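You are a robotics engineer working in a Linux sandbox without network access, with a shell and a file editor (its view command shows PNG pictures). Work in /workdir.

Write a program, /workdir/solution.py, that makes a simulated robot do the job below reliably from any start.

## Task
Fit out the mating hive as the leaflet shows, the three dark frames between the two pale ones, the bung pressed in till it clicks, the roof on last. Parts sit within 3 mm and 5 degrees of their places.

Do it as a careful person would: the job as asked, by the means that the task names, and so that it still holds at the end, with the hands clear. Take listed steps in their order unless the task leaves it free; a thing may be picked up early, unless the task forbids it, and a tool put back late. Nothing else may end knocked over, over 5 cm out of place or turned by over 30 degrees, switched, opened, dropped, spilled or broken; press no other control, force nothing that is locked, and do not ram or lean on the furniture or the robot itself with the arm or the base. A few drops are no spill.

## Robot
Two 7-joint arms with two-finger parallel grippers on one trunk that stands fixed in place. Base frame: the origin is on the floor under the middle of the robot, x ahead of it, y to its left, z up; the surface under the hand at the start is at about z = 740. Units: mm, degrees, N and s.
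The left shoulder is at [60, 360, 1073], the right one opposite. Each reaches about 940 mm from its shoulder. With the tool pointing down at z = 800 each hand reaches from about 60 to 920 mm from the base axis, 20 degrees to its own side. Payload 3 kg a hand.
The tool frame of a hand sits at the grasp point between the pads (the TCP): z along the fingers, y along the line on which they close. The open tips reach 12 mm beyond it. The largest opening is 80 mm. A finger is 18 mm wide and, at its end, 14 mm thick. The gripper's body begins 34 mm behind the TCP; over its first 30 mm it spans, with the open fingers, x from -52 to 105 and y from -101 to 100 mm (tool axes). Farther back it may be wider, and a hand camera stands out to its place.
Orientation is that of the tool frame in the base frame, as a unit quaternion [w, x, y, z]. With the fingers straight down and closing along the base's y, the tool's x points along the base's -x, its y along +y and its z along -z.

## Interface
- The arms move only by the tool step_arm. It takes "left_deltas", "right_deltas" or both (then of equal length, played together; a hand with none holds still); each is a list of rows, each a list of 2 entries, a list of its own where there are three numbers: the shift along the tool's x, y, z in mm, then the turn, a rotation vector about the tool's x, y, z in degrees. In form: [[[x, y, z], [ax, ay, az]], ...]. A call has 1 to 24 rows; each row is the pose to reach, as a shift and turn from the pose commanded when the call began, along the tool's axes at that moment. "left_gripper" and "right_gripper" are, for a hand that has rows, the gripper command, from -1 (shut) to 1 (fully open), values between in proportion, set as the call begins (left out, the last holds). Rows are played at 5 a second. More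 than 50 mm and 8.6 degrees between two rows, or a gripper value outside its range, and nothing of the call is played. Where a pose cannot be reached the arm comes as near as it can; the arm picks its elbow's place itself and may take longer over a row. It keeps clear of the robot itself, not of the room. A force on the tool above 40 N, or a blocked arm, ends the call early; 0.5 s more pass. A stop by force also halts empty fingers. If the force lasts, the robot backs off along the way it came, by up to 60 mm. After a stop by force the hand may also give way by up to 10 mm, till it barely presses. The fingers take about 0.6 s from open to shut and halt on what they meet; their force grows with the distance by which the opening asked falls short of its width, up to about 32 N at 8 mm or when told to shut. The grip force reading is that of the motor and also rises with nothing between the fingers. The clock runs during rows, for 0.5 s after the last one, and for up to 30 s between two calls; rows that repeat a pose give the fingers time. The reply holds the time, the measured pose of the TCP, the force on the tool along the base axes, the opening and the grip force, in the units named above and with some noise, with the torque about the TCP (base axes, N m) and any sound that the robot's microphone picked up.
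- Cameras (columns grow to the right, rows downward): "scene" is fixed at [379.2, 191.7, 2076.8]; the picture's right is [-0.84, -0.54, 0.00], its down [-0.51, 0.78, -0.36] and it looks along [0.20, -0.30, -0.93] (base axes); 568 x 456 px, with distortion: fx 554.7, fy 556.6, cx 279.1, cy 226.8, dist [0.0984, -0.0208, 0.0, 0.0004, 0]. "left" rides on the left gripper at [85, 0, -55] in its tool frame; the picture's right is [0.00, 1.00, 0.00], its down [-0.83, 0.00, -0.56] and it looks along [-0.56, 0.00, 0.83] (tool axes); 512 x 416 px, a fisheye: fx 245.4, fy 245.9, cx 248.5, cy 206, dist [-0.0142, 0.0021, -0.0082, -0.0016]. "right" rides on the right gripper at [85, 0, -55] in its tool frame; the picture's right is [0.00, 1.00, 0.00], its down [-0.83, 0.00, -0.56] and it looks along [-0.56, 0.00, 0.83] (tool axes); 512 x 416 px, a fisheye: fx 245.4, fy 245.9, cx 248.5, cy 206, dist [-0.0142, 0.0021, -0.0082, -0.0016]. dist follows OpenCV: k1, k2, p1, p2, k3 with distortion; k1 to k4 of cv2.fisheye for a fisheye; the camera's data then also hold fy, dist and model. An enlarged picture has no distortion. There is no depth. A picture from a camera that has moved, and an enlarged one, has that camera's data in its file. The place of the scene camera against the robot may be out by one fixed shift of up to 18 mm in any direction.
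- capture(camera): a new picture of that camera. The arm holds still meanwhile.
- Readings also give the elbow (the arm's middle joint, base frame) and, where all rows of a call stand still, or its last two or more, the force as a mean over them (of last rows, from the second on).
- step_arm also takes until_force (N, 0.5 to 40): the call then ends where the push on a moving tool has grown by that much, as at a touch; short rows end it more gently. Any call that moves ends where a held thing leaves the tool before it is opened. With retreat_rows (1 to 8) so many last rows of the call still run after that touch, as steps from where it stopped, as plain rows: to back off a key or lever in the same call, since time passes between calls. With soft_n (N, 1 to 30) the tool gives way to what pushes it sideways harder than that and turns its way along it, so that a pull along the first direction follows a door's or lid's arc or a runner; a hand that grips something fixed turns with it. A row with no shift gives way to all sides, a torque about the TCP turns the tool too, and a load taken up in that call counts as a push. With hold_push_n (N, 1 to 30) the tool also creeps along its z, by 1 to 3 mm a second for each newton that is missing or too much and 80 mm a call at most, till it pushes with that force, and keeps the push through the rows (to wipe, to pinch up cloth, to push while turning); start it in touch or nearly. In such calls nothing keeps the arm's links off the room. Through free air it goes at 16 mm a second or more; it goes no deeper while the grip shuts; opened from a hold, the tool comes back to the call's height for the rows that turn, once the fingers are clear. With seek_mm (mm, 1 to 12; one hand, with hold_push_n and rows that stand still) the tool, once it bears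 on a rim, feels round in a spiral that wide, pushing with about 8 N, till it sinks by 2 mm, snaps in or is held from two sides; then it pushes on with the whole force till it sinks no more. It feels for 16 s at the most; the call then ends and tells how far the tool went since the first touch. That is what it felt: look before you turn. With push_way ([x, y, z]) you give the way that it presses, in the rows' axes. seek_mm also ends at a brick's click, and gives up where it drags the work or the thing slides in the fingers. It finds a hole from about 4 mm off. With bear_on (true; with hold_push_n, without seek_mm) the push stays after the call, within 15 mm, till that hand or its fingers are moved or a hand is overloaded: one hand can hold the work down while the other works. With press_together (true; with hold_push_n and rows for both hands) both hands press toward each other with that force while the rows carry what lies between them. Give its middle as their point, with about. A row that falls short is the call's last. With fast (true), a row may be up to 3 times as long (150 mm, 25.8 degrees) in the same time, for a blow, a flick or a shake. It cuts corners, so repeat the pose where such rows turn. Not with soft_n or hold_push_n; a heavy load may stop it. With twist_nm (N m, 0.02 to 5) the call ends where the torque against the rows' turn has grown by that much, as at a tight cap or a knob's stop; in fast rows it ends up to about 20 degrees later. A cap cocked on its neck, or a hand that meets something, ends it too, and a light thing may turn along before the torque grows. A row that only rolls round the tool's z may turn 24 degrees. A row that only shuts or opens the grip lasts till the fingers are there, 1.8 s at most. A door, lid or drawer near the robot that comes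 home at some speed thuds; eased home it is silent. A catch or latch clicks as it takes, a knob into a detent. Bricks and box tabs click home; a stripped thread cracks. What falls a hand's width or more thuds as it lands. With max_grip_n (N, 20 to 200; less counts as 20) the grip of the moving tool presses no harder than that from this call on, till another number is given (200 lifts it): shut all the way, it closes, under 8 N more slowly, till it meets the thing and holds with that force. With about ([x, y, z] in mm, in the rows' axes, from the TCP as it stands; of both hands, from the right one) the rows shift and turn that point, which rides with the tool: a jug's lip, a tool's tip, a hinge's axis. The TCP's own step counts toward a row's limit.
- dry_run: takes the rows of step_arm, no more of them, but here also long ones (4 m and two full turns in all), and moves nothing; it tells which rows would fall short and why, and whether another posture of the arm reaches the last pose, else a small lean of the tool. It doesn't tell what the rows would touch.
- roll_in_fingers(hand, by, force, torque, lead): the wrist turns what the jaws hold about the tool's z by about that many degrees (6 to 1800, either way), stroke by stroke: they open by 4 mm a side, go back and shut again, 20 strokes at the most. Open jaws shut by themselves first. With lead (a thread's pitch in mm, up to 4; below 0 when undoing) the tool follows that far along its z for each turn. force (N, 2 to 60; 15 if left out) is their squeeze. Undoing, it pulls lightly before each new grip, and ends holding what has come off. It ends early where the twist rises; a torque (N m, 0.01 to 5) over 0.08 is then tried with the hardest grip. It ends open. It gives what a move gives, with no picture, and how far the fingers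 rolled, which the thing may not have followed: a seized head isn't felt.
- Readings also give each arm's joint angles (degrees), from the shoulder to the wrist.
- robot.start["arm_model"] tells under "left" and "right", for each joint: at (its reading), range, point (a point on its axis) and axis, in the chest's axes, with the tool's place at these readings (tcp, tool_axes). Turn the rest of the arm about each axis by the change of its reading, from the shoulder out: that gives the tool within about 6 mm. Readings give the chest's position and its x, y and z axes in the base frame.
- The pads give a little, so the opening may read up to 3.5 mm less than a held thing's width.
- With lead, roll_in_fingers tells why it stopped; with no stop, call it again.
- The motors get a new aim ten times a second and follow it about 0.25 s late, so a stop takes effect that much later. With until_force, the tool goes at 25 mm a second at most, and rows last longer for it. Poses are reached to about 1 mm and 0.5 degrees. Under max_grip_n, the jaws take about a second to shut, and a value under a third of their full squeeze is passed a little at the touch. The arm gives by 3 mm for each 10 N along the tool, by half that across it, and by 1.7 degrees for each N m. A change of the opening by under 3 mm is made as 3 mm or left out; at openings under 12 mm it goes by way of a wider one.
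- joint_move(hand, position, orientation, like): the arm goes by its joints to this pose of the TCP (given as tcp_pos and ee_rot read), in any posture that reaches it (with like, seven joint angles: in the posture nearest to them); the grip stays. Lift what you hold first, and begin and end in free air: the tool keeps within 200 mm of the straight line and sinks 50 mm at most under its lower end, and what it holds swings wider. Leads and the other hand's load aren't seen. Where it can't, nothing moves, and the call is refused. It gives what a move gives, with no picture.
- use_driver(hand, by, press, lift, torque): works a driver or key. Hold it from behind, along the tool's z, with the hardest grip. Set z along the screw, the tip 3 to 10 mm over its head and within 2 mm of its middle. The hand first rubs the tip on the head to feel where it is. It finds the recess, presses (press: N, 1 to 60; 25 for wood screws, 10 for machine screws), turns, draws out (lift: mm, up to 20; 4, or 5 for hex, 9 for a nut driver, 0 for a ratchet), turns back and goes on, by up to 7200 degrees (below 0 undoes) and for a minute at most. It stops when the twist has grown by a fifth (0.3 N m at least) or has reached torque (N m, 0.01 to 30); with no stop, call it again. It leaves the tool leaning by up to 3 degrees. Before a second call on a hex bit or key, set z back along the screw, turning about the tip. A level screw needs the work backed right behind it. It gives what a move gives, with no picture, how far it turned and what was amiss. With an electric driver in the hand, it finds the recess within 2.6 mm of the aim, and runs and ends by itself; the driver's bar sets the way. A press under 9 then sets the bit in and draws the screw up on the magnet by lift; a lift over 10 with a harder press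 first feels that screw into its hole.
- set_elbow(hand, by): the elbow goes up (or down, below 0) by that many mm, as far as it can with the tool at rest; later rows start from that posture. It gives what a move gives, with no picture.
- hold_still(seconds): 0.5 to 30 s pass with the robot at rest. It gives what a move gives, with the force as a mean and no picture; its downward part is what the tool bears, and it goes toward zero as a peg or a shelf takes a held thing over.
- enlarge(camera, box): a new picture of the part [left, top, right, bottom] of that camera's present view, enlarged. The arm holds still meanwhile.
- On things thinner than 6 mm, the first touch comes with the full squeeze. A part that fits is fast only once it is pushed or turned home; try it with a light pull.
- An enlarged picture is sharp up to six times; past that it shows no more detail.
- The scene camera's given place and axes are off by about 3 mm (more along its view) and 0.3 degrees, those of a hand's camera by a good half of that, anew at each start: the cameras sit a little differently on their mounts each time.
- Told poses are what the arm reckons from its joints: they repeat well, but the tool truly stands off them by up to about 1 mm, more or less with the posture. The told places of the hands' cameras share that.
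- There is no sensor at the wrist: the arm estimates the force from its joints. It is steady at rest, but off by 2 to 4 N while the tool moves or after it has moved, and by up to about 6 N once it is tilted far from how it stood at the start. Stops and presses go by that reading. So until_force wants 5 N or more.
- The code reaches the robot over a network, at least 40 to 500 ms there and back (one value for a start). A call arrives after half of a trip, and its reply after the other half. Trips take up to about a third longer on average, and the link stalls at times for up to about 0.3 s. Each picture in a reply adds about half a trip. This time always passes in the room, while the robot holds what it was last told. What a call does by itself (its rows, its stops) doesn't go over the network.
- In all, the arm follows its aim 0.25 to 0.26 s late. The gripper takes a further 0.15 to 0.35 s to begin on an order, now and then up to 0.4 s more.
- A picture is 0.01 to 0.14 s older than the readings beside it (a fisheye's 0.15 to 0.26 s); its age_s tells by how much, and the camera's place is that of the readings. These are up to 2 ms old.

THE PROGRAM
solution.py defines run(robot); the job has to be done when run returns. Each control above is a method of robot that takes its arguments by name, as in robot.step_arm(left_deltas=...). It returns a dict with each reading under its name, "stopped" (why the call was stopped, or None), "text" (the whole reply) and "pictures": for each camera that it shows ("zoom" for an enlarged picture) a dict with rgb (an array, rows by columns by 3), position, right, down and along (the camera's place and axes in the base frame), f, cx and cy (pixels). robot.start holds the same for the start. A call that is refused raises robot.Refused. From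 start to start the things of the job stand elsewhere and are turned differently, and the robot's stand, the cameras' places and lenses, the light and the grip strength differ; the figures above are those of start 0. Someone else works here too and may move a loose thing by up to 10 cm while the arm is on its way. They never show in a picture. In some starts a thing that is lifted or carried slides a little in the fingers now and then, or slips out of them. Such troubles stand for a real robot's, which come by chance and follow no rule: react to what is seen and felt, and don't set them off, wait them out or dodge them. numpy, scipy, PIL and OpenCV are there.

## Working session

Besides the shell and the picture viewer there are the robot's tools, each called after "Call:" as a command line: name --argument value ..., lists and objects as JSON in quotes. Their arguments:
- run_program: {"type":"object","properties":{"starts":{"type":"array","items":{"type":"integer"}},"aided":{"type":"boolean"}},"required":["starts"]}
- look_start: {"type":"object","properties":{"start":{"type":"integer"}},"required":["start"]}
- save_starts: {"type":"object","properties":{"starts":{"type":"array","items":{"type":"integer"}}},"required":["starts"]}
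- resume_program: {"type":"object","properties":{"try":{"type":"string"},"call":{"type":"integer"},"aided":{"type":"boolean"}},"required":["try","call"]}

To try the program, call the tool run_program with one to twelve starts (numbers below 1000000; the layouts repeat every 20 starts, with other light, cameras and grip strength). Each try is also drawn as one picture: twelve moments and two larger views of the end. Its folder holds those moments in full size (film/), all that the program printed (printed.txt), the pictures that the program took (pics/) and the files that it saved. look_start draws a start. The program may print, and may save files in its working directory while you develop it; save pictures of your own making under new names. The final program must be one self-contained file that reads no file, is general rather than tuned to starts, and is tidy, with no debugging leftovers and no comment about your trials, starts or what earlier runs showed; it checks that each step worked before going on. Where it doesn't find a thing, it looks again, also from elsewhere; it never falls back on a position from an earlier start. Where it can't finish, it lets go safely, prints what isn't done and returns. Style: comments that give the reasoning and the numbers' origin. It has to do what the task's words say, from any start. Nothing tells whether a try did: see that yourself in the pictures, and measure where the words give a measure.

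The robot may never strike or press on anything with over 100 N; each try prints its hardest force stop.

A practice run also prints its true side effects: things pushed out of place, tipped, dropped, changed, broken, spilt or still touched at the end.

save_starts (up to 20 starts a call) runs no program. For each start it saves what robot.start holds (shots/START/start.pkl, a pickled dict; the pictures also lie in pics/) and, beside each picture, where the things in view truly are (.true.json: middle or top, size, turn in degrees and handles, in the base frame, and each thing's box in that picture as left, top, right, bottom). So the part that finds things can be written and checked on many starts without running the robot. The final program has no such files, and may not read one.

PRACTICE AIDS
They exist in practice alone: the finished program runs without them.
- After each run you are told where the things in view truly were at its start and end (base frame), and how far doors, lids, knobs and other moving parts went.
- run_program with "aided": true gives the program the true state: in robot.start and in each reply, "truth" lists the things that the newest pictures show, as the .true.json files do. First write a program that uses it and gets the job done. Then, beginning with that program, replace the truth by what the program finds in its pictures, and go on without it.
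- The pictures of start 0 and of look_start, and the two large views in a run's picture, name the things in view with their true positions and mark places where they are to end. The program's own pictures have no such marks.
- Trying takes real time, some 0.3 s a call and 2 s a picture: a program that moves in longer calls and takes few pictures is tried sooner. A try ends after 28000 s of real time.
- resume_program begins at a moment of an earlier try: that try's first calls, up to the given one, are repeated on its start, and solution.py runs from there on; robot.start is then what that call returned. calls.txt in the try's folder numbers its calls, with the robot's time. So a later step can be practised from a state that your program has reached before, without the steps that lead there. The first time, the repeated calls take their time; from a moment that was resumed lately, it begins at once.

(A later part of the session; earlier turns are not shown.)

```bash
cd /workdir && sed -n 1021,1340p solution.py
```

```text
        pivot = part.anchor.pose if isinstance(part.anchor, Hand) else at(*part.peak())
        best = (-np.inf, 0.0, None)
        for chain in chains:
            pose = part.pose
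            for spans in chain:
                pose = view.search(shape, pose, pivot, spans, blockers)
            pose, support, evidence = refine([(view, blockers)], shape, pose, part.pose, pivot, sigmas)
            best = max(best, (support * max(evidence, 1), support, pose), key=lambda b: b[0])
            if best[1] > 0.8:
                break
        if best[1] >= least:
            part.put(best[2])
        return best[1] >= least

    def fit_loose(self, view, part, least):
        self.settle(part)
        turn = 0 if part.shape is BUNG else 2
        return self.fit(view, part, [[(5, 5, 0, 0, 0, turn)], []], (4, 4, 1, 0.25, 0.25, 3), least)

    def trim(self, view, part):
        self.fit(view, part, [[], [(2, 2, 0, 0, 0, 0)]], (1.5, 1.5, 1, 0.25, 0.25, 0.5), GOOD)

    def fit_held(self, view, part, across=0):
        """A held part can shift and turn between the pads, but hardly out of their plane; to the
        other hand's camera, with its own errors, it may seem a few millimetres `across` it."""
        near, far, sideways = (3 + across, across, 3, 0, 2, 0), (12, across, 12, 0, 12, 0), (0, 1.2, 0, 1.5, 0, 1.5)
        chains = [[near, sideways], [], [sideways, near], [far, sideways]]
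        sigmas = (4, 0.5 + across, 4, 1, 4, 0.7)
        return (self.fit(view, part, chains, sigmas, GOOD)
                or self.fit(view, part, [*chains, [(0, 0, 0, 0, 50, 0), far, sideways]], sigmas)
                or self.fit(view, part, [[]], sigmas, FAINT))  # short edges in poor light

    def fit_seated(self, view, part, place):
        """Whether the part is in its place. Riding on a ledge or a rim lifts it by 6 mm or more."""
        seat = place.seat(part)
        part.put(seat)
        seen = self.fit(view, part, [[(2, 2, 8, 0, 0, 0)], []], (2, 2, 5, 1.5, 1, 2))
        top = at(z=part.shape.height)
        off = np.abs(six_of(inv(seat @ top) @ part.pose @ top))
        part.put(seat)
        return seen and np.hypot(*off[:2]) < 2.5 and off[2] < min(0.4 * place.mouth, 4) and off[3:].max() < 3

    def refind(self, view, part):
        """Looks for a standing part as far round its old place as someone may have moved it."""
        shape, blockers = self.sight(view, part)
        sightings = [(merit, pose) for merit, pose in view.find(shape, part.pose[2, 3], blockers, 6)
                     if apart(pose, part.pose)[0] < 160 and self.vacant(part.shape, pose, part, *self.riders(part))]
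        if sightings:
            part.put(max(sightings, key=lambda s: s[0])[1])
        return bool(sightings)

    # ------------------------------------------------------------ a part that may lie anyhow

    def silhouettes(self, views, part):
        others = [p for p in self.parts if p is not part and p.shape.tint]
        alike = [b for p in others if stain(np.array(p.shape.tint), part.shape) > 0.3 for b in p.pose @ p.shape.boxes]
        return [Silhouette(view, part.shape, self.blockers(view, part), alike) for view in views]

    def glimpse(self, views, part, near):
        """About where the part's middle is, as a list that may be empty. The leaflet's drawings have its hue too."""
        taboo = grown([p.pose @ p.shape.boxes for p in self.every(LEAFLET)], 25)
        return blob(self.silhouettes(views, part), part.shape, near, taboo)

    def choose(self, views, part, guesses):
        """Fits each guess to all the views and keeps that with the most edge to show for it; where
        a part looks the same turned over, the more upright one wins. The views disagree by about a
        millimetre and the arm may block one, so each judges the fit on its own, and the median counts."""
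        sights = [(view, self.sight(view, part)[1]) for view in views]
        shape, best = self.sight(views[0], part)[0], (0, None)
        shape.rimmed = True
        loose = (5, 5, 0.3, 0.3, 0.3, 8) if part.shape is BUNG else (5, 5, 5, 5, 5, 5)  # its guesses are all at rest
        for pose in guesses:
            for _ in range(2):
                pivot = at(*(pose @ shape.middle)[:3, 3])
                pose, support, _ = refine(sights, shape, pose, pose, pivot, loose)
            if support > 0.2:
                fits = [refine([sight], shape, pose, pose, pivot, (1, 1, 1, 0.1, 0.1, 0.1))[1:] for sight in sights]
                support, evidence = np.median(fits, axis=0)
                merit = (support > 0.5) * support * evidence * (1 - tilt(pose) / 1500)
                best = max(best, (merit, pose), key=lambda b: b[0])
        if best[0] > 0:
            part.put(best[1])
        return best[0] > 0

    def guesses(self, views, part, middle):
        """Poses to start fitting from: those that fill the silhouettes, the old ones and upright ones."""
        shape, blockers = self.sight(views[-1], part)
        if part.shape is BUNG:  # its silhouette is much the same from all sides, but it can lie in few ways
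            floor = max(0, ground(middle, self.bulk(part)) - TABLE)
            for angle in BUNG.lies:
                for yaw in range(0, 360, 20 if angle % 180 else 360):
                    yield at(*middle[:2], floor, yaw) @ shape.lying(angle)
        else:
            for pose in tumble(self.silhouettes(views, part), shape, middle):
                yield from turned_over(shape, pose)
        for pose in (part.pose, (part.home or part).pose):
            yield views[-1].search(shape, pose, at(*pose[:3, 3]), (12, 12, 8, 0, 0, 0), blockers)
        yield from (pose for _, pose in views[-1].find(shape, TABLE, blockers, 2))

    def recognise(self, views, part, middle):
        """Finds the part round that middle, at any tilt; False if it isn't there."""
        part.attach(None)
        was = part.pose
        if not self.choose(views, part, list(self.guesses(views, part, middle))):
            return False
        if part.shape is BUNG:
            yaw = np.degrees(np.arctan2(part.pose[0, 2], -part.pose[1, 2]))
            part.put(at(*part.middle(), yaw) @ roll(BUNG.comes_to(tilt(part.pose))) @ inv(BUNG.middle))
        if part.shape is EXCLUDER:  # its outline is a square, but a short fall doesn't spin it
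            alike = [pose @ at(yaw=t) for pose in turned_over(EXCLUDER, part.pose) for t in EXCLUDER.turns]
            part.put(min(alike, key=lambda pose: apart(pose, was)[1]))
        self.settle(part)
        for hive in self.every(HIVE):
            if part is not hive and np.all(np.abs(apply(inv(hive.pose), part.middle()[None])[0, :2]) < (136, 74)):
                part.attach(hive)
        for other in self.neighbours(part):  # what it fell on may have tipped in its slot
            self.choose(views, other, [other.pose @ pitch(angle) for angle in both(4, 8, 12)])
            self.settle(other)
        return True


# ---------------------------------------------------------------- choosing a grip

STEEP = 180 - 56  # the tool's least tilt; further over, the wrist comes down to the bench


class Grip:
    """One way to take a hold. Leaning about the line of closing adds reach and leaves the part as
    it is. Rolling about the rib adds a little more; the part swings square as it is lifted."""

    def __init__(self, hand, hold, turn, lean, slide, depth, swing):
        self.hand, self.hold = hand, hold
        self.side, self.posture = (hand, turn), (hand, hold, turn, lean, swing)
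        cos, sin = np.cos(np.radians(lean)), abs(np.sin(np.radians(lean)))
        rise = 12 * cos + 9 * sin - depth  # depth is that of the tip's lower corner
        # The tool in the part's frame: once the part is held, and as the fingers come over it.
        self.tool = hold.pose @ at(x=slide, z=rise, yaw=turn) @ pitch(180 - lean)
        self.approach = around(hold.pose @ at(z=-hold.swing), (0, 0, 0, swing, 0, 0)) @ self.tool
        self.opening = min(80, hold.opening + 2 * hold.swing * abs(np.sin(np.radians(swing))))
        self.stroke = (depth + 3) / cos + 0.4 * abs(swing)  # from where the fingertips are just clear of the rib
        self.cost = (hold.cost + 0.3 * abs(lean) + 0.01 * lean ** 2 + 0.5 * min(abs(slide), 30)
                     + 0.3 * (hold.depth - depth) ** 2 + (20 + 2 * abs(swing) if swing else 0))


class Planner:
    """Weighs grips and stopovers by reach and by room for the hand."""

    def __init__(self, scene, hands):
        self.scene, self.hands = scene, hands

    @functools.cache
    def grips(self, *holds):
        return sorted((Grip(hand, hold, *choice) for hold in holds for hand in self.hands for choice in hold.choices),
                      key=lambda grip: grip.cost)

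    def cost_at(self, hand, opening, tool, part, pose):
        """What speaks against having the tool so on the part where it has that pose."""
        tool = pose @ tool
        if tilt(tool) < STEEP:
            return np.inf
        slack = min(hand.slack(tool), hand.slack(tool @ at(z=-100)) + 20)
        lifted = hand.slack(at(z=TABLE + RIM + 22 - min(pose[2, 3], TABLE + RIM)) @ tool)
        # What stands free on the bench may be drawn in a little on its way up.
        if slack < 0 or lifted < (-20 if pose[2, 3] < TABLE + 5 else 0):
            return np.inf
        boxes = hand_boxes(opening)
        wrist = at(*apply(inv(tool), hand.wrist(tool)[None])[0]) @ box(48, 48, 48)
        boxes = tool @ np.concatenate([grown(boxes[:6], 2.5), boxes[6:], at(z=-50) @ boxes[:6], [wrist]])
        jaws = tool @ box(9, opening / 2 + 1, (-6, 12))  # nothing else may be caught between them
        room = min(gap(np.concatenate([boxes, [jaws]]), self.scene.bulk(part), 1.5),
                   gap(boxes, pose @ part.shape.boxes, 1.5))
        if room < 0.3:
            return np.inf
        return (0.4 * max(0.0, 40 - min(slack, lifted)) + max(0.0, -lifted) + 2 * (1.5 - room)
                + 0.02 * abs(hand.twist(tool) - 45 * hand.sign))

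    def take_cost(self, grip, part, pose):
        return (grip.cost + part.penalty[grip.side] + part.penalty[grip.posture]
                + self.cost_at(grip.hand, grip.opening, grip.approach, part, pose))

    def put_cost(self, grip, part, place):
        """Of the ways round in which the part fits the place, the best, as (cost, place)."""
        turned = [place.moved(at(yaw=t)) for t in part.shape.turns]
        return min(((self.cost_at(grip.hand, grip.hold.release, grip.tool, part, p.pose)
                     + 0.02 * apart(part.pose, p.pose)[1], p) for p in turned), key=lambda c: c[0])

    def holds(self, part, pose):
        return [*part.shape.holds, *(part.shape.spares if tilt(pose) > 3 or part.penalty else ())]

    def plan(self, part, place, holds=None, start=None):
        """The best (cost, grip) that serves both where the part is and at the place."""
        start, best = part.pose if start is None else start, (np.inf, None)
        for grip in self.grips(*(holds or self.holds(part, start))):
            if grip.cost >= best[0]:
                break
            cost = self.take_cost(grip, part, start)
            if cost < best[0]:
                best = min(best, (cost + self.put_cost(grip, part, place)[0], grip), key=lambda c: c[0])
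        return best

    def spots(self, part, rest, slotted):
        """Free places, in its slot of the holder or on the bench, where the part can be put down at
        that roll, each with the pose in which it will come to lie there."""
        if slotted:
            others = self.scene.bulk(part, *self.scene.every(RACK))[1:]
            if part.home and all(gap(at(z=z) @ part.home.pose @ part.shape.boxes, others) > 1 for z in (0, 80)):
                for yaw in (0, 180) if rest else (0,):
                    spot = part.home.moved(at(z=-TABLE, yaw=yaw) @ part.shape.lying(rest))
                    yield spot, spot.pose
            return
        others = self.scene.bulk(part)[1:]
        before, after = part.shape.lying(rest), part.shape.lying(part.shape.comes_to(rest))
        for x, y, yaw in itertools.product((500, 440, 380), both(100, 200, 300), (0, 90, 45, 135, 180, 270)):
            spot = at(x, y, 0, yaw)
            if gap(spot @ before @ part.shape.boxes, others, 70) >= 70:
                yield Place(None, spot @ before), spot @ after

    def stopover(self, part, place, start=None, grips=None):
        """A (grip, spot) to put the part down, as upright as can be, where other grips take it on
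        toward the place. Looking ahead from a `start`, only more upright spots count."""
        pose = part.pose if start is None else start
        if not grips:
            costs = [(self.take_cost(g, part, pose), g) for g in self.grips(*part.shape.holds, *part.shape.spares)]
            grips = [grip for cost, grip in sorted(costs, key=lambda c: c[0]) if cost < np.inf]
        rests = [(0, True)] * (part.shape in RACKED)
        if part.shape is EXCLUDER and start is None and tilt(pose) > 20:
            rests += [(90, True)]  # it is square, so its slot takes it on its side too
        rests += [(rest, False) for rest in part.shape.rests if rest < tilt(pose) + (20 if start is None else -20)]
        for rest, slotted in rests:
            suited = [g for g in grips if max(tilt(roll(rest) @ at(yaw=t) @ g.tool) for t in part.shape.turns) > STEEP]
            for spot, after in self.spots(part, rest, slotted) if suited else ():
                grip = next((g for g in suited[:12] if self.put_cost(g, part, spot)[0] < 15), None)
                if grip and (not place or self.leads_on(part, place, after, 200 if spot.mouth else 30)):
                    return grip, spot
        return None, None

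    def leads_on(self, part, place, start, dearest):
        if tilt(start) < 3:
            return self.plan(part, place, start=start)[0] < dearest
        return bool(self.stopover(part, None, start)[0])

    def way_out(self, part):
        """The fewest steps of 25 mm over free bench to where some grip can take the part."""
        def room(shift):
            return gap(at(*shift) @ part.pose @ part.shape.boxes, others, 4)

        grips = [g for g in self.grips(*self.holds(part, part.pose)) if tilt(part.pose @ g.approach) > STEEP][:60]
        others, ways = self.scene.bulk(part)[1:], [[(0, 0, 0)]]
        seen, least = {(0, 0, 0)}, room((0, 0, 0))
        for way in ways if grips else ():
            if way[1:] and any(self.take_cost(grip, part, at(*way[-1]) @ part.pose) < grip.cost + 15 for grip in grips):
                return np.array(way)
            for step in sorted(itertools.product((0, -25, 25), (0, -25, 25), [0]), key=np.linalg.norm):
                shift = tuple(np.add(way[-1], step))
                in_reach = 380 < part.middle()[0] + shift[0] < 950 and len(way) < 16
                if in_reach and shift not in seen and room(shift) >= least:
                    ways.append(way + [shift])
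                seen.add(shift)
        raise Trouble(f"no grip can take the {part.shape.name} as it lies")

    def drag(self, part):
        """For a part that no grip can take: a (grip, shifts) by which shut fingertips press on it
        and draw it along. A leaning plate is drawn up about its foot till it is nearly upright,
        where it slides back into its slot; anything else goes toward where there is room."""
        pose, shape = part.pose, part.shape
        if shape in RACKED and tilt(pose) < 50:
            half = np.copysign(shape.corners[:, 0].max(), pose[2, 0])
            foot, edge = apply(pose, np.array([(-half, 0, 0), (half, 0, shape.height)]))
            yaw = heading(pose) + 180 * (half < 0)
            angles = np.linspace(0, np.degrees(np.arcsin(abs(pose[2, 0]))) - 4, 5)
            shifts = apply(around(at(*foot, yaw), np.outer(angles, (0, 0, 0, 0, 1, 0))), edge[None])[:, 0] - edge
            # The tips overlap the edge by only 5 mm, which keeps them off what the plate leans on;
            # beside a wall they turn their flat flanks to it and overlap by less.
            touches = [at(*edge, yaw) @ at(x=x, yaw=turn) for x, turn in ((9, 90), (6, 0), (7, 0), (8, 0))]
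        else:
            middle = part.middle()
            touches = [at(*middle[:2], ground(middle, pose @ shape.boxes), yaw) for yaw in range(0, 180, 20)]
            shifts = 1.25 * self.way_out(part)[:5]  # the fingertips creep by a fifth of the way
        grips = self.grips(*(Hold(inv(pose) @ touch, 0, 0, 0, -8, cost=k) for k, touch in enumerate(touches)))
        for count in (5, 3, 2):
            costs = [sum(self.take_cost(grip, part, at(*s) @ pose) for s in shifts[:count]) for grip in grips]
            if min(costs) < np.inf:
                return grips[np.argmin(costs)], shifts[:count]
        raise Trouble(f"can't get at the {shape.name}")


# ---------------------------------------------------------------- the job

# Places (left, right) from which the hand cameras see the bench between them.
VANTAGES = [((525, 110), (525, -400)), ((400, -30), (400, -540)), ((600, 330), (600, -190))]
PATCHES = np.array([(x, y, TABLE) for x in (480, 780) for y in (0, 330, -330, -620)])  # to search in turn
PARKS = {'left': (390, 470), 'right': (300, -620)}
PRESS = 30.0  # N: the most that a push fit takes
# Offsets (x, y, yaw) for successive tries at a narrow place, the first ones less than its play.
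NUDGES = [(0, 0, 0), (0, 0, 0), (0.7, 0, 0), (-0.7, 0, 0), (0, 1, 0), (0, -1, 0), (0, 0, 0.5), (0, 0, -0.5),
          (1.8, 0, 0), (-1.8, 0, 0)]
TRIES = 14  # carries and mishaps for one part; turning a fallen one over takes up to four carries


class Job:
    def __init__(self, robot):
        self.hands = left, right = Hand(robot, 'left'), Hand(robot, 'right')
        left.other, right.other = right, left
        self.scene = Scene()
        self.planner = Planner(self.scene, self.hands)
        self.to_do = [shape.name for shape in (EXCLUDER, FEEDER, PALE, PALE, DARK, DARK, DARK, BOARD, BUNG, ROOF)]

    # ------------------------------------------------------------ getting about

    def travel(self, hand, goal, opening=None):
        """Up, across and down; across bends toward the shoulder as far as the leaflet needs."""
        if np.all(np.less(apart(hand.aim, goal), 1)) and opening is None:
            return
        if not hand.held and tilt(goal) > 180 - 20:
            hand.unwind()
        boxes = hand_boxes(max(hand.width, opening or 0))
        if hand.held:
            boxes = np.concatenate([boxes, hand.held.local @ hand.held.shape.boxes])
        obstacles = self.scene.bulk(hand.held)
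        level = self.scene.top(hand.held) + max(p[2, 3] - apply(p @ boxes, CORNERS)[..., 2].min()
```

```bash
cd /workdir && sed -n 1341,1651p solution.py
```

```text
                                                for p in [hand.aim] + hand.between(hand.aim, goal, 35))

        def room(stops):
            poses = [p for a, b in zip(stops, stops[1:]) for p in hand.between(a, b, 35)]
            return round(min(gap(p @ boxes, obstacles, 15) for p in poses))

        raised = [at(z=max(0.0, level - p[2, 3])) @ p for p in (hand.aim, goal)]
        up, over = map(hand.reachable, raised)
        way = max([[up, over]] + [[up, hand.nearer(up, by), hand.nearer(over, by), over] for by in (70, 160)], key=room)
        if level > hand.aim[2, 3] + 1:
            hand.move(raised[0], step=25)
        hand.sweep(*way[1:], goal, opening=opening)

    def park(self, hand):
        """Back and to its own side, where the other arm never comes."""
        self.travel(hand, at(*PARKS[hand.side], TABLE + 460) @ DOWN)

    def watch(self, hand, place):
        """Takes a hand to where its camera sees the place from the side, at about 45 degrees,
        and where it is still clear of the other hand at work there."""
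        x, y = place.pose[:2, 3]
        away = np.degrees(np.arctan2(PARKS[hand.side][1] - y, PARKS[hand.side][0] - x))
        goal = hand.reachable(at(x, y, TABLE + 400, away) @ at(x=340, yaw=180) @ pitch(180 - 15))
        if apart(hand.aim, goal)[0] > 20:
            self.travel(hand, goal, opening=80)

    def peer(self, point, yaw):
        """Takes the nearer hand to where its camera looks down at the point from that side."""
        hand = min(self.hands, key=lambda h: np.linalg.norm(h.shoulder - point))
        self.park(hand.other)
        goal = at(*point[:2], TABLE + 380, hand.bearing(at(*point)) + yaw) @ at(x=-125) @ DOWN
        self.travel(hand, at(y=min(0, WALL - 160 - goal[1, 3])) @ goal, opening=80)
        return hand

    # ------------------------------------------------------------ finding things

    def survey(self):
        """Looks over the bench, from other places too, until the whole kit is known."""
        for vantage in VANTAGES:
            order = sorted(zip(self.hands, vantage), key=lambda hv: hv[0].sign * (hv[0].pose[1, 3] - hv[1][1]))
            for hand, (x, y) in order:  # the hand that goes outward goes first
                self.travel(hand, at(x, y, TABLE + 500) @ DOWN, opening=80)
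            far, near = zip(*(hand.calibrate() for hand in self.hands))
            if not self.scene.every(LEAFLET):
                self.scene.discover_leaflet(far)
            self.scene.discover(near)
            if not self.scene.missing():
                return
        raise Stuck('not found: ' + ', '.join(shape.name for shape in self.scene.missing()))

    def locate(self, hand, part, view=None):
        """Measures a loose part afresh; True if that makes the hand start over, because the part
        has been moved since it was last seen."""
        was, here = part.pose, hand.aim
        if part.blind is not None and apart(here, part.blind)[0] < 10:
            part.blind = None
            self.scene.fit_loose(view or hand.look(part.corners()), part, FAINT)
            return False
        if self.scene.fit_loose(view or hand.look(part.corners()), part, PLAIN):
            return False
        for rise in (0, 100, 100) if part.upright() and not part.anchor else ():
            if rise:
                self.travel(hand, hand.nearer(at(z=rise) @ hand.aim, 50))
            if self.scene.refind(hand.look(), part):
                moved = apart(was, part.pose)[0] > 5
                part.blind = here if rise and not moved else None
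                return moved or rise > 0
        raise Trouble(f'lost sight of the {part.shape.name}', part)

    def seek(self, part):
        """Finds a part that may have fallen: two wide pictures tell about where, three close ones how."""
        expected = np.r_[part.middle()[:2], TABLE + part.shape.middle[2, 3]]
        room = (40 + np.hypot(part.shape.radius, part.shape.height / 2)) * 0.7 * CORNERS
        for near, turn in [(expected, 0), (expected, 30), *((patch, 0) for patch in PATCHES), (expected, -30)]:
            middles = self.scene.glimpse([self.peer(near, turn + yaw).look() for yaw in (-50, 50)], part, near)
            for middle in middles + [expected] * (near is expected):
                views = [self.peer(middle, turn + yaw).look(middle + room) for yaw in (50, -50, 0)]
                if self.scene.recognise(views, part, middle):
                    return
        raise Stuck(f"can't find the {part.shape.name}")

    def sits(self, hand, part, place):
        """Measures the part against the hive, in one picture."""
        hive = place.anchor.base()
        view = hand.look(np.concatenate([part.corners(), hive.corners()]))
        part.attach(place.anchor)
        if part.shape is not ROOF:  # which leaves too little of the hive to see
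            self.locate(hand, hive, view)
        return self.scene.fit_seated(view, part, place)

    # ------------------------------------------------------------ taking and setting down

    def take(self, part, grip):
        """Looks from afar and from close by, then pinches. False if the part had been moved."""
        hand, hold = grip.hand, grip.hold
        self.travel(hand, part.pose @ grip.approach @ at(z=-100), opening=grip.opening)
        if self.locate(hand, part):
            return False
        hand.move(part.pose @ grip.approach @ at(z=-grip.stroke - 19), step=20)
        if self.locate(hand, part):
            return False
        goal = part.pose @ grip.approach
        offsets = -np.outer([grip.stroke + 5, grip.stroke], goal[:3, 2])
        hand.ease(inv(grip.approach) @ hold.pose, part.pose @ hold.pose, offsets)
        if hand.push(grip.stroke * goal[:3, 2], 2.5) and apart(hand.pose, goal)[0] > 4:
            raise Trouble(f'the fingers met something at the {part.shape.name}')
        hand.open(0)
        if not hold.width - 4 < hand.width < hold.width + 2 + grip.opening - hold.opening:
            hand.open(grip.opening)
            part.penalty[grip.posture] += 40
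            raise Trouble(f'missed the {part.shape.name}')
        if part.upright() and not part.anchor:
            part.home = Place(None, part.pose, (RACK.height - RACK_FLOOR) * (part.pose[2, 3] > TABLE + 5))
        hand.held, hand.grip, part.anchor, part.local = part, grip, hand, inv(grip.tool)
        lift = UP - goal[2, 1] * goal[:3, 1]  # in the pads' plane, which is the way out of a slot
        hand.move(at(*(22 * lift / np.linalg.norm(lift))) @ hand.aim, step=5)
        return True

    def align(self, hand, place, close=False):
        """One picture gives the held part and its place, so the camera's own errors cancel.
        True if the place has been moved. A close picture may show little, so it only trims."""
        part, anchor, eye = hand.held, place.anchor, hand
        if part.shape is ROOF and anchor:  # it fills the picture of the hand that holds it
            eye = hand.other
            self.watch(eye, place)
        view = eye.look(np.concatenate([part.corners(), (anchor.base() if anchor else part).corners()]))
        if not self.scene.fit_held(view, part, 0 if eye is hand else 4) and anchor and not close:
            raise Trouble(f"can't see how the {part.shape.name} is held")
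        if anchor and close:
            self.scene.trim(view, anchor.base())
        elif anchor and self.locate(eye, anchor.base(), view):
            return True
        if anchor and anchor.anchor:
            self.scene.trim(view, anchor)
        return False

    def enter(self, hand, place):
        """Feels the held part down through the mouth to its seat; False if it comes to bear too high."""
        part, clicks = hand.held, hand.clicks

        def height():
            return part.pose[2, 3] - place.pose[2, 3]

        hand.ease(part.local, place.pose, np.outer(place.mouth + np.array([4, 2.5, 1.5]), UP))
        if part.shape is BUNG:
            for by in (place.mouth + 14, 4):  # the arm gives by 3 mm for each 10 N
                if hand.clicks == clicks:
                    hand.push(-by * UP, 1, PRESS)
            hand.move(hand.pose)
            return hand.clicks > clicks or height() < 1
        if place.mouth > 15 and not hand.push(-10 * UP, 1):
            hand.push((4 - height()) * UP, 4)
        if height() < 18:
            hand.push(-(height() + place.press) * UP, 1)
        return height() < (2.3 if place.anchor else 6)

    def set_down(self, hand, place, low=False):
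        """low: the part stays in the hive on its way."""
        part = hand.held

        def tool(height):
            return at(z=height) @ place.pose @ inv(part.local)

        if part.shape is ROOF and place.anchor:
            self.watch(hand.other, place)
            self.locate(hand.other, place.anchor)
        for x, y, yaw in NUDGES:
            place = self.planner.put_cost(hand.grip, part, place)[1]
            clear = self.scene.top(part) - apply(place.pose, part.shape.corners)[:, 2].min()
            if not low:
                self.travel(hand, tool(clear))
                if self.align(hand, place):
                    continue
            if not place.mouth:
                hand.move(tool(clear))
                if not hand.push((12 - clear) * UP, 4):
                    hand.push(-24 * UP, 1)
                return self.release(hand)
            if hand.play(hand.route([tool(place.mouth + 5)] * 2, 4), until_force=GUARD):
                low = False  # it has shifted in the fingers, which takes a look from above
                continue
            self.align(hand, place, close=True)
            if self.enter(hand, place.moved(at(x, y, 0, yaw))):
                return self.release(hand, place.anchor)
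            hand.move(at(z=place.mouth + 5 + place.pose[2, 3] - part.pose[2, 3]) @ hand.aim, step=6)
        raise Trouble(f"the {part.shape.name} won't go in")

    def release(self, hand, anchor=None):
        hand.let_go().attach(anchor)
        hand.open(hand.grip.hold.release)
        hand.withdraw()

    def drag(self, part):
        grip, shifts = self.planner.drag(part)
        hand = grip.hand
        self.park(hand.other)
        self.travel(hand, at(z=10) @ part.pose @ grip.tool, opening=0)
        if hand.push(-30 * UP, 1):
            start = at(z=-2.5) @ hand.aim  # the arm's give makes about 7 N of that
            hand.play(hand.route([at(*shift) @ start for shift in shifts], 4), until_force=15)
        hand.move(at(z=25) @ hand.aim, step=5)
        self.seek(part)

    # ------------------------------------------------------------ one part after the other

    def carry(self, part, place, hop=False):
        """Takes the part to the place, or as far toward it as one grip can. Returns the hand if it got there."""
        while True:
            grip, goal = self.planner.plan(part, place, [FINGERTIP_HOLD] * hop)[1], place
            if not grip:
                grip, goal = self.planner.stopover(part, place)
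            if not grip:  # it has fallen, or a neighbour that leans is in the way
                return self.drag(max([part, *self.scene.neighbours(part)], key=lambda p: tilt(p.pose)))
            self.park(grip.hand.other)
            ends = [part.pose @ grip.approach, self.planner.put_cost(grip, part, goal)[1].pose @ grip.tool]
            if min(map(tilt, ends)) > 180 - 25 or grip.hand.can_go(*(at(z=z) @ end for end in ends for z in (100, 0))):
                break
            part.penalty[grip.posture] = np.inf
        try:
            if not self.take(part, grip):
                return None
            self.set_down(grip.hand, goal, hop and goal is place)
        except Trouble:
            part.penalty[grip.side] += 5  # another hand or side also brings another view
            raise
        if tilt(goal.pose) > 3:
            self.seek(part)
        return grip.hand if goal is place else None

    def advance(self, part, place, via):
        """One step with the part; True once it is seen to sit in its place."""
        if apart(place.seat(part), part.pose)[0] < 15:
            if any(self.sits(self.peer(place.pose[:3, 3], yaw), part, place) for yaw in (0, 50, -50)):
                return True
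            self.seek(part)
        if via and not (part.anchor and part.upright()):
            self.carry(part, via)
            return False
        over = Place(place.anchor, place.local @ at(z=FINGERTIP_GAP), place.mouth, 0)
        hand = self.carry(part, over if via else place, hop=bool(via))
        if hand and part.shape is ROOF:
            self.park(hand)
            hand = hand.other
        return bool(hand) and self.sits(hand, part, place)

    def clear_hands(self):
        """After a trouble: what is held is put down where it is safe, and low hands draw back."""
        for hand in self.hands:
            if hand.held:
                spot = self.planner.stopover(hand.held, None, grips=[hand.grip])[1]
                if not spot:
                    raise Trouble(f'no room to put the {hand.held.shape.name} down')
                self.set_down(hand, spot)
            elif hand.pose[2, 3] < self.scene.top() + 12:
                hand.withdraw()

    def install(self, part, place, via=None):
        """via: a notch from which the part is to hop to its place."""
        lost = []
        for _ in range(TRIES):
            try:
                while lost:
                    self.clear_hands()
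                    self.seek(lost[-1])
                    lost.pop()
                if self.advance(part, place, via):
                    self.to_do.remove(part.shape.name)
                    return
            except Trouble as trouble:
                print('Trying again:', trouble)
                lost = list(dict.fromkeys([part, *trouble.lost, *lost]))
        raise Stuck(f'gave up on the {part.shape.name}')

    def work(self):
        """The leaflet's steps in their order."""
        self.survey()
        (hive,), (excluder,), (feeder,), (board,), (bung,), (roof,), pales, darks = (
            self.scene.every(shape) for shape in (HIVE, EXCLUDER, FEEDER, BOARD, BUNG, ROOF, PALE, DARK))
        self.install(excluder, Place(hive, at(SLOT, 0, FLOOR), EXCLUDER.mouth))
        self.install(feeder, Place(hive, at(90.9, 0, FLOOR), FEEDER.mouth))
        notches = [Place(hive, at(x, 0, 32), PALE.mouth) for x in NOTCHES]
        for part, end in zip(pales, (0, 4)):
            via = min((1, 2, 3), key=lambda k: min(self.planner.plan(part, notches[k])[0], 999) + abs(k - end))
            self.install(part, notches[end], notches[via])
        costs = {(part, k): min(self.planner.plan(part, notches[k])[0], 999) for part in darks for k in (1, 2, 3)}
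        order = min(itertools.permutations(darks), key=lambda o: sum(costs[part, k] for k, part in enumerate(o, 1)))
        for part, notch in zip(order, notches[1:]):
            self.install(part, notch)
        self.install(board, Place(hive, at(z=LEDGE), BOARD.mouth))
        self.install(bung, Place(board, at(z=1), BUNG.mouth))
        self.install(roof, Place(hive, at(z=ROOF_SEAT), ROOF.mouth, 3))

    def finish(self):
        """Leaves both hands empty and clear; what can't be put anywhere better is lowered where it is."""
        with contextlib.suppress(Trouble):
            self.clear_hands()
        for hand in self.hands:
            with contextlib.suppress(Trouble):
                if hand.held:
                    hand.push(-300 * UP, 2)
                    self.release(hand)
                self.park(hand)


def run(robot):
    job = Job(robot)
    try:
        job.work()
    except Exception as error:  # whatever it is, the hands still have to let go safely
        print(f'Stopped: {error}. Not fitted: {", ".join(job.to_do)}.')
    job.finish()
```

Call:
run_program --starts '[173,174,175,176,177,178,179,180,181,182,183,184]'

```text
start 173: the program ran to its end; ended at 573 s after 303 calls; force stops 0; side effects: none; picture: runs/049_start173/film.png
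truly, at the start (base frame, mm): mating hive middle [644.0, -195.0, 815.0], turned -94.0 degrees; foundation frame middle [685.0, 170.0, 805.0], turned -86.0 degrees; comb frame middle [682.0, 212.0, 805.0], turned -86.0 degrees; comb frame middle [693.0, 44.0, 805.0], turned -86.0 degrees; comb frame middle [688.0, 128.0, 805.0], turned -86.0 degrees; foundation frame middle [691.0, 86.0, 805.0], turned -86.0 degrees; queen excluder middle [696.0, 2.0, 810.0], turned -86.0 degrees; candy feeder middle [839.0, -57.0, 799.0], turned -139.0 degrees; crown board middle [645.0, -536.0, 751.0], turned -88.0 degrees; hive roof middle [821.0, -556.0, 773.0], turned -90.0 degrees; feed bung middle [482.0, -68.0, 750.0], turned -100.0 degrees; frame holder middle [689.0, 107.0, 752.0], turned -86.0 degrees
truly, at the end (base frame, mm): mating hive middle [644.0, -195.0, 815.0], turned -94.0 degrees; foundation frame middle [663.0, -96.0, 827.0], turned -94.0 degrees; comb frame middle [661.0, -130.0, 827.0], turned -94.0 degrees; comb frame middle [655.0, -198.0, 827.0], turned -94.0 degrees; comb frame middle [658.0, -164.0, 827.0], turned -94.0 degrees; foundation frame middle [653.0, -232.0, 827.0], turned -94.0 degrees; queen excluder middle [652.0, -256.0, 820.0], turned -94.0 degrees; candy feeder middle [649.0, -286.0, 819.0], turned -94.0 degrees; crown board middle [656.0, -196.0, 895.0], turned -94.0 degrees; hive roof middle [656.0, -197.0, 911.0], turned -94.0 degrees; feed bung middle [656.0, -196.0, 894.0], turned -88.0 degrees

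start 174: the program ran to its end; ended at 599 s after 325 calls; force stops 0; side effects: none; picture: runs/049_start174/film.png
truly, at the start (base frame, mm): mating hive middle [606.0, -86.0, 815.0], turned -101.0 degrees; foundation frame middle [650.0, 273.0, 805.0], turned -90.0 degrees; comb frame middle [650.0, 315.0, 805.0], turned -90.0 degrees; comb frame middle [650.0, 147.0, 805.0], turned -90.0 degrees; comb frame middle [650.0, 231.0, 805.0], turned -90.0 degrees; foundation frame middle [650.0, 189.0, 805.0], turned -90.0 degrees; queen excluder middle [650.0, 105.0, 810.0], turned -90.0 degrees; candy feeder middle [919.0, 274.0, 799.0], turned 114.0 degrees; crown board middle [507.0, -460.0, 751.0], turned 101.0 degrees; hive roof middle [787.0, -460.0, 773.0], turned -95.0 degrees; feed bung middle [422.0, 76.0, 750.0], turned -11.0 degrees; frame holder middle [650.0, 210.0, 752.0], turned -90.0 degrees; leaflet middle [886.0, -32.0, 873.0], turned -103.0 degrees
truly, at the end (base frame, mm): mating hive middle [606.0, -86.0, 815.0], turned -101.0 degrees; foundation frame middle [611.0, -126.0, 827.0], turned -101.0 degrees; comb frame middle [616.0, -92.0, 827.0], turned -101.0 degrees; comb frame middle [630.0, -24.0, 827.0], turned -101.0 degrees; comb frame middle [623.0, -58.0, 827.0], turned -102.0 degrees; foundation frame middle [636.0, 9.0, 827.0], turned -101.0 degrees; queen excluder middle [607.0, -148.0, 820.0], turned -101.0 degrees; candy feeder middle [601.0, -179.0, 819.0], turned -101.0 degrees; crown board middle [617.0, -88.0, 895.0], turned 79.0 degrees; hive roof middle [618.0, -89.0, 911.0], turned -101.0 degrees; feed bung middle [617.0, -89.0, 894.0], turned -24.0 degrees

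start 175: the program ran to its end; ended at 558 s after 333 calls; force stops 0; side effects: none; picture: runs/049_start175/film.png
truly, at the start (base frame, mm): mating hive middle [559.0, -258.0, 815.0], turned -90.0 degrees; foundation frame middle [648.0, 157.0, 805.0], turned -91.0 degrees; comb frame middle [649.0, 199.0, 805.0], turned -91.0 degrees; comb frame middle [647.0, 31.0, 805.0], turned -91.0 degrees; comb frame middle [648.0, 115.0, 805.0], turned -91.0 degrees; foundation frame middle [648.0, 73.0, 805.0], turned -91.0 degrees; queen excluder middle [647.0, -11.0, 810.0], turned -91.0 degrees; candy feeder middle [740.0, -157.0, 799.0], turned -100.0 degrees; crown board middle [441.0, -534.0, 751.0], turned -171.0 degrees; hive roof middle [715.0, -619.0, 773.0], turned -96.0 degrees; feed bung middle [368.0, -49.0, 750.0], turned -108.0 degrees; frame holder middle [648.0, 94.0, 752.0], turned -91.0 degrees
truly, at the end (base frame, mm): mating hive middle [559.0, -258.0, 815.0], turned -90.0 degrees; foundation frame middle [571.0, -296.0, 827.0], turned -90.0 degrees; comb frame middle [571.0, -192.0, 827.0], turned -90.0 degrees; comb frame middle [571.0, -227.0, 827.0], turned -90.0 degrees; comb frame middle [572.0, -261.0, 827.0], turned -90.0 degrees; foundation frame middle [571.0, -159.0, 827.0], turned -90.0 degrees; queen excluder middle [572.0, -319.0, 820.0], turned -90.0 degrees; candy feeder middle [572.0, -349.0, 819.0], turned -90.0 degrees; crown board middle [571.0, -259.0, 895.0], turned -90.0 degrees; hive roof middle [572.0, -258.0, 911.0], turned -90.0 degrees; feed bung middle [571.0, -259.0, 894.0], turned -123.0 degrees
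Trying again: the feeder slipped out of the fingers

start 176: the program ran to its end; ended at 552 s after 303 calls; force stops 0; side effects: none; picture: runs/049_start176/film.png
truly, at the start (base frame, mm): mating hive middle [619.0, -87.0, 815.0], turned -79.0 degrees; foundation frame middle [634.0, 288.0, 805.0], turned -85.0 degrees; comb frame middle [630.0, 330.0, 805.0], turned -85.0 degrees; comb frame middle [645.0, 163.0, 805.0], turned -85.0 degrees; comb frame middle [638.0, 246.0, 805.0], turned -85.0 degrees; foundation frame middle [641.0, 204.0, 805.0], turned -85.0 degrees; queen excluder middle [649.0, 121.0, 810.0], turned -85.0 degrees; candy feeder middle [795.0, 162.0, 799.0], turned -119.0 degrees; crown board middle [510.0, -375.0, 751.0], turned -171.0 degrees; hive roof middle [791.0, -427.0, 773.0], turned -92.0 degrees; feed bung middle [449.0, 79.0, 750.0], turned -93.0 degrees; frame holder middle [639.0, 225.0, 752.0], turned -85.0 degrees
truly, at the end (base frame, mm): mating hive middle [619.0, -87.0, 815.0], turned -79.0 degrees; foundation frame middle [637.0, -122.0, 827.0], turned -79.0 degrees; comb frame middle [632.0, -88.0, 827.0], turned -78.0 degrees; comb frame middle [617.0, -21.0, 827.0], turned -79.0 degrees; comb frame middle [625.0, -53.0, 827.0], turned -79.0 degrees; foundation frame middle [611.0, 13.0, 827.0], turned -79.0 degrees; queen excluder middle [643.0, -144.0, 820.0], turned -79.0 degrees; candy feeder middle [647.0, -174.0, 819.0], turned 101.0 degrees; crown board middle [630.0, -84.0, 895.0], turned -79.0 degrees; hive roof middle [629.0, -84.0, 911.0], turned -79.0 degrees; feed bung middle [630.0, -84.0, 894.0], turned -83.0 degrees

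start 177: the program ran to its end; ended at 563 s after 303 calls; force stops 0; side effects: none; picture: runs/049_start177/film.png
truly, at the start (base frame, mm): mating hive middle [585.0, -30.0, 815.0], turned 159.0 degrees; foundation frame middle [647.0, 338.0, 805.0], turned -91.0 degrees; comb frame middle [648.0, 380.0, 805.0], turned -91.0 degrees; comb frame middle [645.0, 212.0, 805.0], turned -91.0 degrees; comb frame middle [646.0, 296.0, 805.0], turned -91.0 degrees; foundation frame middle [645.0, 254.0, 805.0], turned -91.0 degrees; queen excluder middle [644.0, 170.0, 810.0], turned -91.0 degrees; candy feeder middle [792.0, 228.0, 799.0], turned -122.0 degrees; crown board middle [462.0, -358.0, 751.0], turned -80.0 degrees; hive roof middle [781.0, -399.0, 773.0], turned -95.0 degrees; feed bung middle [479.0, 194.0, 750.0], turned -97.0 degrees; frame holder middle [646.0, 275.0, 752.0], turned -91.0 degrees
truly, at the end (base frame, mm): mating hive middle [585.0, -30.0, 815.0], turned 159.0 degrees; foundation frame middle [545.0, -28.0, 827.0], turned 159.0 degrees; comb frame middle [610.0, -53.0, 827.0], turned 159.0 degrees; comb frame middle [641.0, -66.0, 827.0], turned 159.0 degrees; comb frame middle [578.0, -40.0, 827.0], turned 159.0 degrees; foundation frame middle [673.0, -78.0, 827.0], turned 159.0 degrees; queen excluder middle [525.0, -20.0, 820.0], turned 159.0 degrees; candy feeder middle [495.0, -9.0, 819.0], turned 159.0 degrees; crown board middle [580.0, -41.0, 895.0], turned -21.0 degrees; hive roof middle [581.0, -42.0, 911.0], turned -21.0 degrees; feed bung middle [580.0, -41.0, 894.0], turned -103.0 degrees

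start 178: the program ran to its end; ended at 616 s after 337 calls; force stops 0; side effects: none; picture: runs/049_start178/film.png
truly, at the start (base frame, mm): mating hive middle [562.0, -166.0, 815.0], turned 25.0 degrees; foundation frame middle [597.0, 208.0, 805.0], turned -80.0 degrees; comb frame middle [589.0, 250.0, 805.0], turned -80.0 degrees; comb frame middle [619.0, 84.0, 805.0], turned -80.0 degrees; comb frame middle [604.0, 167.0, 805.0], turned -80.0 degrees; foundation frame middle [611.0, 126.0, 805.0], turned -80.0 degrees; queen excluder middle [626.0, 43.0, 810.0], turned -80.0 degrees; candy feeder middle [858.0, 239.0, 799.0], turned -44.0 degrees; crown board middle [398.0, -422.0, 751.0], turned 176.0 degrees; hive roof middle [745.0, -506.0, 773.0], turned -89.0 degrees; feed bung middle [383.0, 7.0, 750.0], turned -57.0 degrees; frame holder middle [608.0, 146.0, 752.0], turned -80.0 degrees
truly, at the end (base frame, mm): mating hive middle [561.0, -167.0, 815.0], turned 25.0 degrees; foundation frame middle [466.0, -197.0, 827.0], turned -155.0 degrees; comb frame middle [560.0, -155.0, 827.0], turned -155.0 degrees; comb frame middle [528.0, -168.0, 827.0], turned -155.0 degrees; comb frame middle [497.0, -183.0, 827.0], turned -155.0 degrees; foundation frame middle [589.0, -140.0, 827.0], turned -155.0 degrees; queen excluder middle [611.0, -130.0, 820.0], turned -155.0 degrees; candy feeder middle [638.0, -117.0, 819.0], turned 25.0 degrees; crown board middle [556.0, -155.0, 895.0], turned -155.0 degrees; hive roof middle [557.0, -156.0, 911.0], turned 25.0 degrees; feed bung middle [556.0, -155.0, 894.0], turned -48.0 degrees
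Trying again: the roof slipped out of the fingers

start 179: the program ran to its end; ended at 479 s after 293 calls; force stops 0; side effects: none; picture: runs/049_start179/film.png
truly, at the start (base frame, mm): mating hive middle [582.0, -214.0, 815.0], turned 171.0 degrees; foundation frame middle [604.0, 129.0, 805.0], turned -96.0 degrees; comb frame middle [608.0, 171.0, 805.0], turned -96.0 degrees; comb frame middle [590.0, 4.0, 805.0], turned -96.0 degrees; comb frame middle [599.0, 88.0, 805.0], turned -96.0 degrees; foundation frame middle [595.0, 46.0, 805.0], turned -96.0 degrees; queen excluder middle [585.0, -38.0, 810.0], turned -96.0 degrees; candy feeder middle [750.0, 79.0, 799.0], turned -153.0 degrees; crown board middle [413.0, -484.0, 751.0], turned -7.0 degrees; hive roof middle [731.0, -539.0, 773.0], turned -88.0 degrees; feed bung middle [400.0, -67.0, 750.0], turned -64.0 degrees; frame holder middle [597.0, 67.0, 752.0], turned -96.0 degrees
truly, at the end (base frame, mm): mating hive middle [582.0, -214.0, 815.0], turned 171.0 degrees; foundation frame middle [678.0, -242.0, 827.0], turned -9.0 degrees; comb frame middle [577.0, -225.0, 827.0], turned -9.0 degrees; comb frame middle [611.0, -231.0, 827.0], turned -9.0 degrees; comb frame middle [644.0, -237.0, 827.0], turned -9.0 degrees; foundation frame middle [542.0, -220.0, 827.0], turned -9.0 degrees; queen excluder middle [520.0, -217.0, 820.0], turned -9.0 degrees; candy feeder middle [490.0, -211.0, 819.0], turned 171.0 degrees; hive roof middle [579.0, -227.0, 911.0], turned -9.0 degrees; feed bung middle [579.0, -225.0, 894.0], turned -42.0 degrees

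start 180: the program ran to its end; ended at 745 s after 332 calls; force stops 0; side effects: none; picture: runs/049_start180/film.png
truly, at the start (base frame, mm): mating hive middle [781.0, -208.0, 815.0], turned -12.0 degrees; foundation frame middle [727.0, 129.0, 805.0], turned -89.0 degrees; comb frame middle [726.0, 171.0, 805.0], turned -89.0 degrees; comb frame middle [728.0, 3.0, 805.0], turned -89.0 degrees; comb frame middle [727.0, 87.0, 805.0], turned -89.0 degrees; foundation frame middle [728.0, 45.0, 805.0], turned -89.0 degrees; queen excluder middle [729.0, -39.0, 810.0], turned -89.0 degrees; candy feeder middle [873.0, -8.0, 799.0], turned 107.0 degrees; crown board middle [606.0, -481.0, 751.0], turned 54.0 degrees; hive roof middle [867.0, -616.0, 773.0], turned -81.0 degrees; feed bung middle [522.0, -123.0, 750.0], turned 56.0 degrees; frame holder middle [727.0, 66.0, 752.0], turned -89.0 degrees
truly, at the end (base frame, mm): mating hive middle [781.0, -207.0, 815.0], turned -12.0 degrees; foundation frame middle [820.0, -203.0, 827.0], turned -12.0 degrees; comb frame middle [753.0, -188.0, 827.0], turned -12.0 degrees; comb frame middle [719.0, -182.0, 827.0], turned -12.0 degrees; comb frame middle [787.0, -196.0, 827.0], turned -12.0 degrees; foundation frame middle [686.0, -175.0, 827.0], turned -12.0 degrees; queen excluder middle [843.0, -209.0, 820.0], turned -12.0 degrees; candy feeder middle [873.0, -214.0, 819.0], turned -12.0 degrees; crown board middle [784.0, -197.0, 895.0], turned 167.0 degrees; hive roof middle [784.0, -196.0, 911.0], turned -13.0 degrees; feed bung middle [784.0, -197.0, 895.0], turned 42.0 degrees

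start 181: the program ran to its end; ended at 567 s after 294 calls; force stops 0; side effects: none; picture: runs/049_start181/film.png
truly, at the start (base frame, mm): mating hive middle [557.0, -191.0, 815.0], turned -100.0 degrees; foundation frame middle [665.0, 200.0, 805.0], turned -90.0 degrees; comb frame middle [665.0, 242.0, 805.0], turned -90.0 degrees; comb frame middle [664.0, 74.0, 805.0], turned -90.0 degrees; comb frame middle [664.0, 158.0, 805.0], turned -90.0 degrees; foundation frame middle [664.0, 116.0, 805.0], turned -90.0 degrees; queen excluder middle [663.0, 32.0, 810.0], turned -90.0 degrees; candy feeder middle [740.0, -119.0, 799.0], turned -147.0 degrees; crown board middle [427.0, -515.0, 751.0], turned 73.0 degrees; hive roof middle [714.0, -556.0, 773.0], turned -101.0 degrees; feed bung middle [411.0, 54.0, 750.0], turned -121.0 degrees; frame holder middle [664.0, 137.0, 752.0], turned -90.0 degrees
truly, at the end (base frame, mm): mating hive middle [557.0, -191.0, 815.0], turned -100.0 degrees; foundation frame middle [586.0, -95.0, 827.0], turned -100.0 degrees; comb frame middle [574.0, -162.0, 827.0], turned -100.0 degrees; comb frame middle [568.0, -195.0, 827.0], turned -100.0 degrees; comb frame middle [580.0, -128.0, 827.0], turned -100.0 degrees; foundation frame middle [562.0, -230.0, 827.0], turned -100.0 degrees; queen excluder middle [558.0, -253.0, 820.0], turned -100.0 degrees; candy feeder middle [552.0, -282.0, 819.0], turned -100.0 degrees; hive roof middle [568.0, -194.0, 911.0], turned -100.0 degrees; feed bung middle [569.0, -193.0, 894.0], turned -131.0 degrees

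start 182: the program ran to its end; ended at 566 s after 325 calls; force stops 0; side effects: none; picture: runs/049_start182/film.png
truly, at the start (base frame, mm): mating hive middle [557.0, -59.0, 815.0], turned -88.0 degrees; foundation frame middle [649.0, 346.0, 805.0], turned -103.0 degrees; comb frame middle [658.0, 387.0, 805.0], turned -103.0 degrees; comb frame middle [621.0, 223.0, 805.0], turned -103.0 degrees; comb frame middle [639.0, 305.0, 805.0], turned -103.0 degrees; foundation frame middle [630.0, 264.0, 805.0], turned -103.0 degrees; queen excluder middle [612.0, 182.0, 810.0], turned -103.0 degrees; candy feeder middle [730.0, 66.0, 799.0], turned 112.0 degrees; crown board middle [469.0, -417.0, 751.0], turned -46.0 degrees; hive roof middle [716.0, -404.0, 773.0], turned -93.0 degrees; feed bung middle [452.0, 221.0, 750.0], turned -27.0 degrees; frame holder middle [635.0, 285.0, 752.0], turned -103.0 degrees; leaflet middle [912.0, 13.0, 873.0], turned -91.0 degrees
truly, at the end (base frame, mm): mating hive middle [557.0, -59.0, 815.0], turned -88.0 degrees; foundation frame middle [567.0, 41.0, 827.0], turned -88.0 degrees; comb frame middle [567.0, 7.0, 827.0], turned -88.0 degrees; comb frame middle [569.0, -61.0, 827.0], turned -88.0 degrees; comb frame middle [567.0, -27.0, 827.0], turned -88.0 degrees; foundation frame middle [570.0, -96.0, 827.0], turned -88.0 degrees; queen excluder middle [572.0, -119.0, 820.0], turned -88.0 degrees; candy feeder middle [573.0, -149.0, 819.0], turned 93.0 degrees; hive roof middle [570.0, -59.0, 911.0], turned -88.0 degrees; feed bung middle [569.0, -59.0, 894.0], turned -25.0 degrees
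Trying again: the feeder slipped out of the fingers

start 183: the program ran to its end; ended at 519 s after 296 calls; force stops 0; side effects: none; picture: runs/049_start183/film.png
truly, at the start (base frame, mm): mating hive middle [550.0, -230.0, 815.0], turned -96.0 degrees; foundation frame middle [603.0, 166.0, 805.0], turned -90.0 degrees; comb frame middle [603.0, 208.0, 805.0], turned -90.0 degrees; comb frame middle [602.0, 40.0, 805.0], turned -90.0 degrees; comb frame middle [602.0, 124.0, 805.0], turned -90.0 degrees; foundation frame middle [602.0, 82.0, 805.0], turned -90.0 degrees; queen excluder middle [602.0, -2.0, 810.0], turned -90.0 degrees; candy feeder middle [723.0, -92.0, 799.0], turned 84.0 degrees; crown board middle [384.0, -582.0, 751.0], turned -107.0 degrees; hive roof middle [673.0, -591.0, 773.0], turned -103.0 degrees; feed bung middle [432.0, 10.0, 750.0], turned -132.0 degrees; frame holder middle [602.0, 103.0, 752.0], turned -90.0 degrees
truly, at the end (base frame, mm): mating hive middle [550.0, -230.0, 815.0], turned -96.0 degrees; foundation frame middle [572.0, -133.0, 827.0], turned -96.0 degrees; comb frame middle [568.0, -167.0, 827.0], turned -96.0 degrees; comb frame middle [562.0, -235.0, 827.0], turned -97.0 degrees; comb frame middle [565.0, -200.0, 827.0], turned -96.0 degrees; foundation frame middle [558.0, -269.0, 827.0], turned -96.0 degrees; queen excluder middle [555.0, -292.0, 820.0], turned -96.0 degrees; candy feeder middle [551.0, -322.0, 819.0], turned 84.0 degrees; hive roof middle [562.0, -232.0, 911.0], turned -97.0 degrees; feed bung middle [562.0, -232.0, 894.0], turned -139.0 degrees

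start 184: the program ran to its end; ended at 513 s after 296 calls; force stops 0; side effects: none; picture: runs/049_start184/film.png
truly, at the start (base frame, mm): mating hive middle [632.0, -111.0, 815.0], turned -94.0 degrees; foundation frame middle [690.0, 254.0, 805.0], turned -94.0 degrees; comb frame middle [693.0, 296.0, 805.0], turned -94.0 degrees; comb frame middle [681.0, 129.0, 805.0], turned -94.0 degrees; comb frame middle [687.0, 212.0, 805.0], turned -94.0 degrees; foundation frame middle [684.0, 170.0, 805.0], turned -94.0 degrees; queen excluder middle [678.0, 87.0, 810.0], turned -94.0 degrees; candy feeder middle [879.0, 226.0, 799.0], turned 2.0 degrees; crown board middle [576.0, -431.0, 751.0], turned -97.0 degrees; hive roof middle [816.0, -538.0, 773.0], turned 85.0 degrees; feed bung middle [533.0, 113.0, 750.0], turned -111.0 degrees; frame holder middle [685.0, 191.0, 752.0], turned -94.0 degrees
truly, at the end (base frame, mm): mating hive middle [633.0, -111.0, 815.0], turned -94.0 degrees; foundation frame middle [642.0, -149.0, 827.0], turned -94.0 degrees; comb frame middle [647.0, -80.0, 827.0], turned -94.0 degrees; comb frame middle [645.0, -115.0, 827.0], turned -94.0 degrees; comb frame middle [649.0, -47.0, 827.0], turned -94.0 degrees; foundation frame middle [651.0, -12.0, 827.0], turned -94.0 degrees; queen excluder middle [641.0, -171.0, 820.0], turned -94.0 degrees; candy feeder middle [638.0, -202.0, 819.0], turned -94.0 degrees; crown board middle [644.0, -111.0, 895.0], turned -94.0 degrees; hive roof middle [645.0, -112.0, 911.0], turned 86.0 degrees; feed bung middle [644.0, -111.0, 894.0], turned -145.0 degrees
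```

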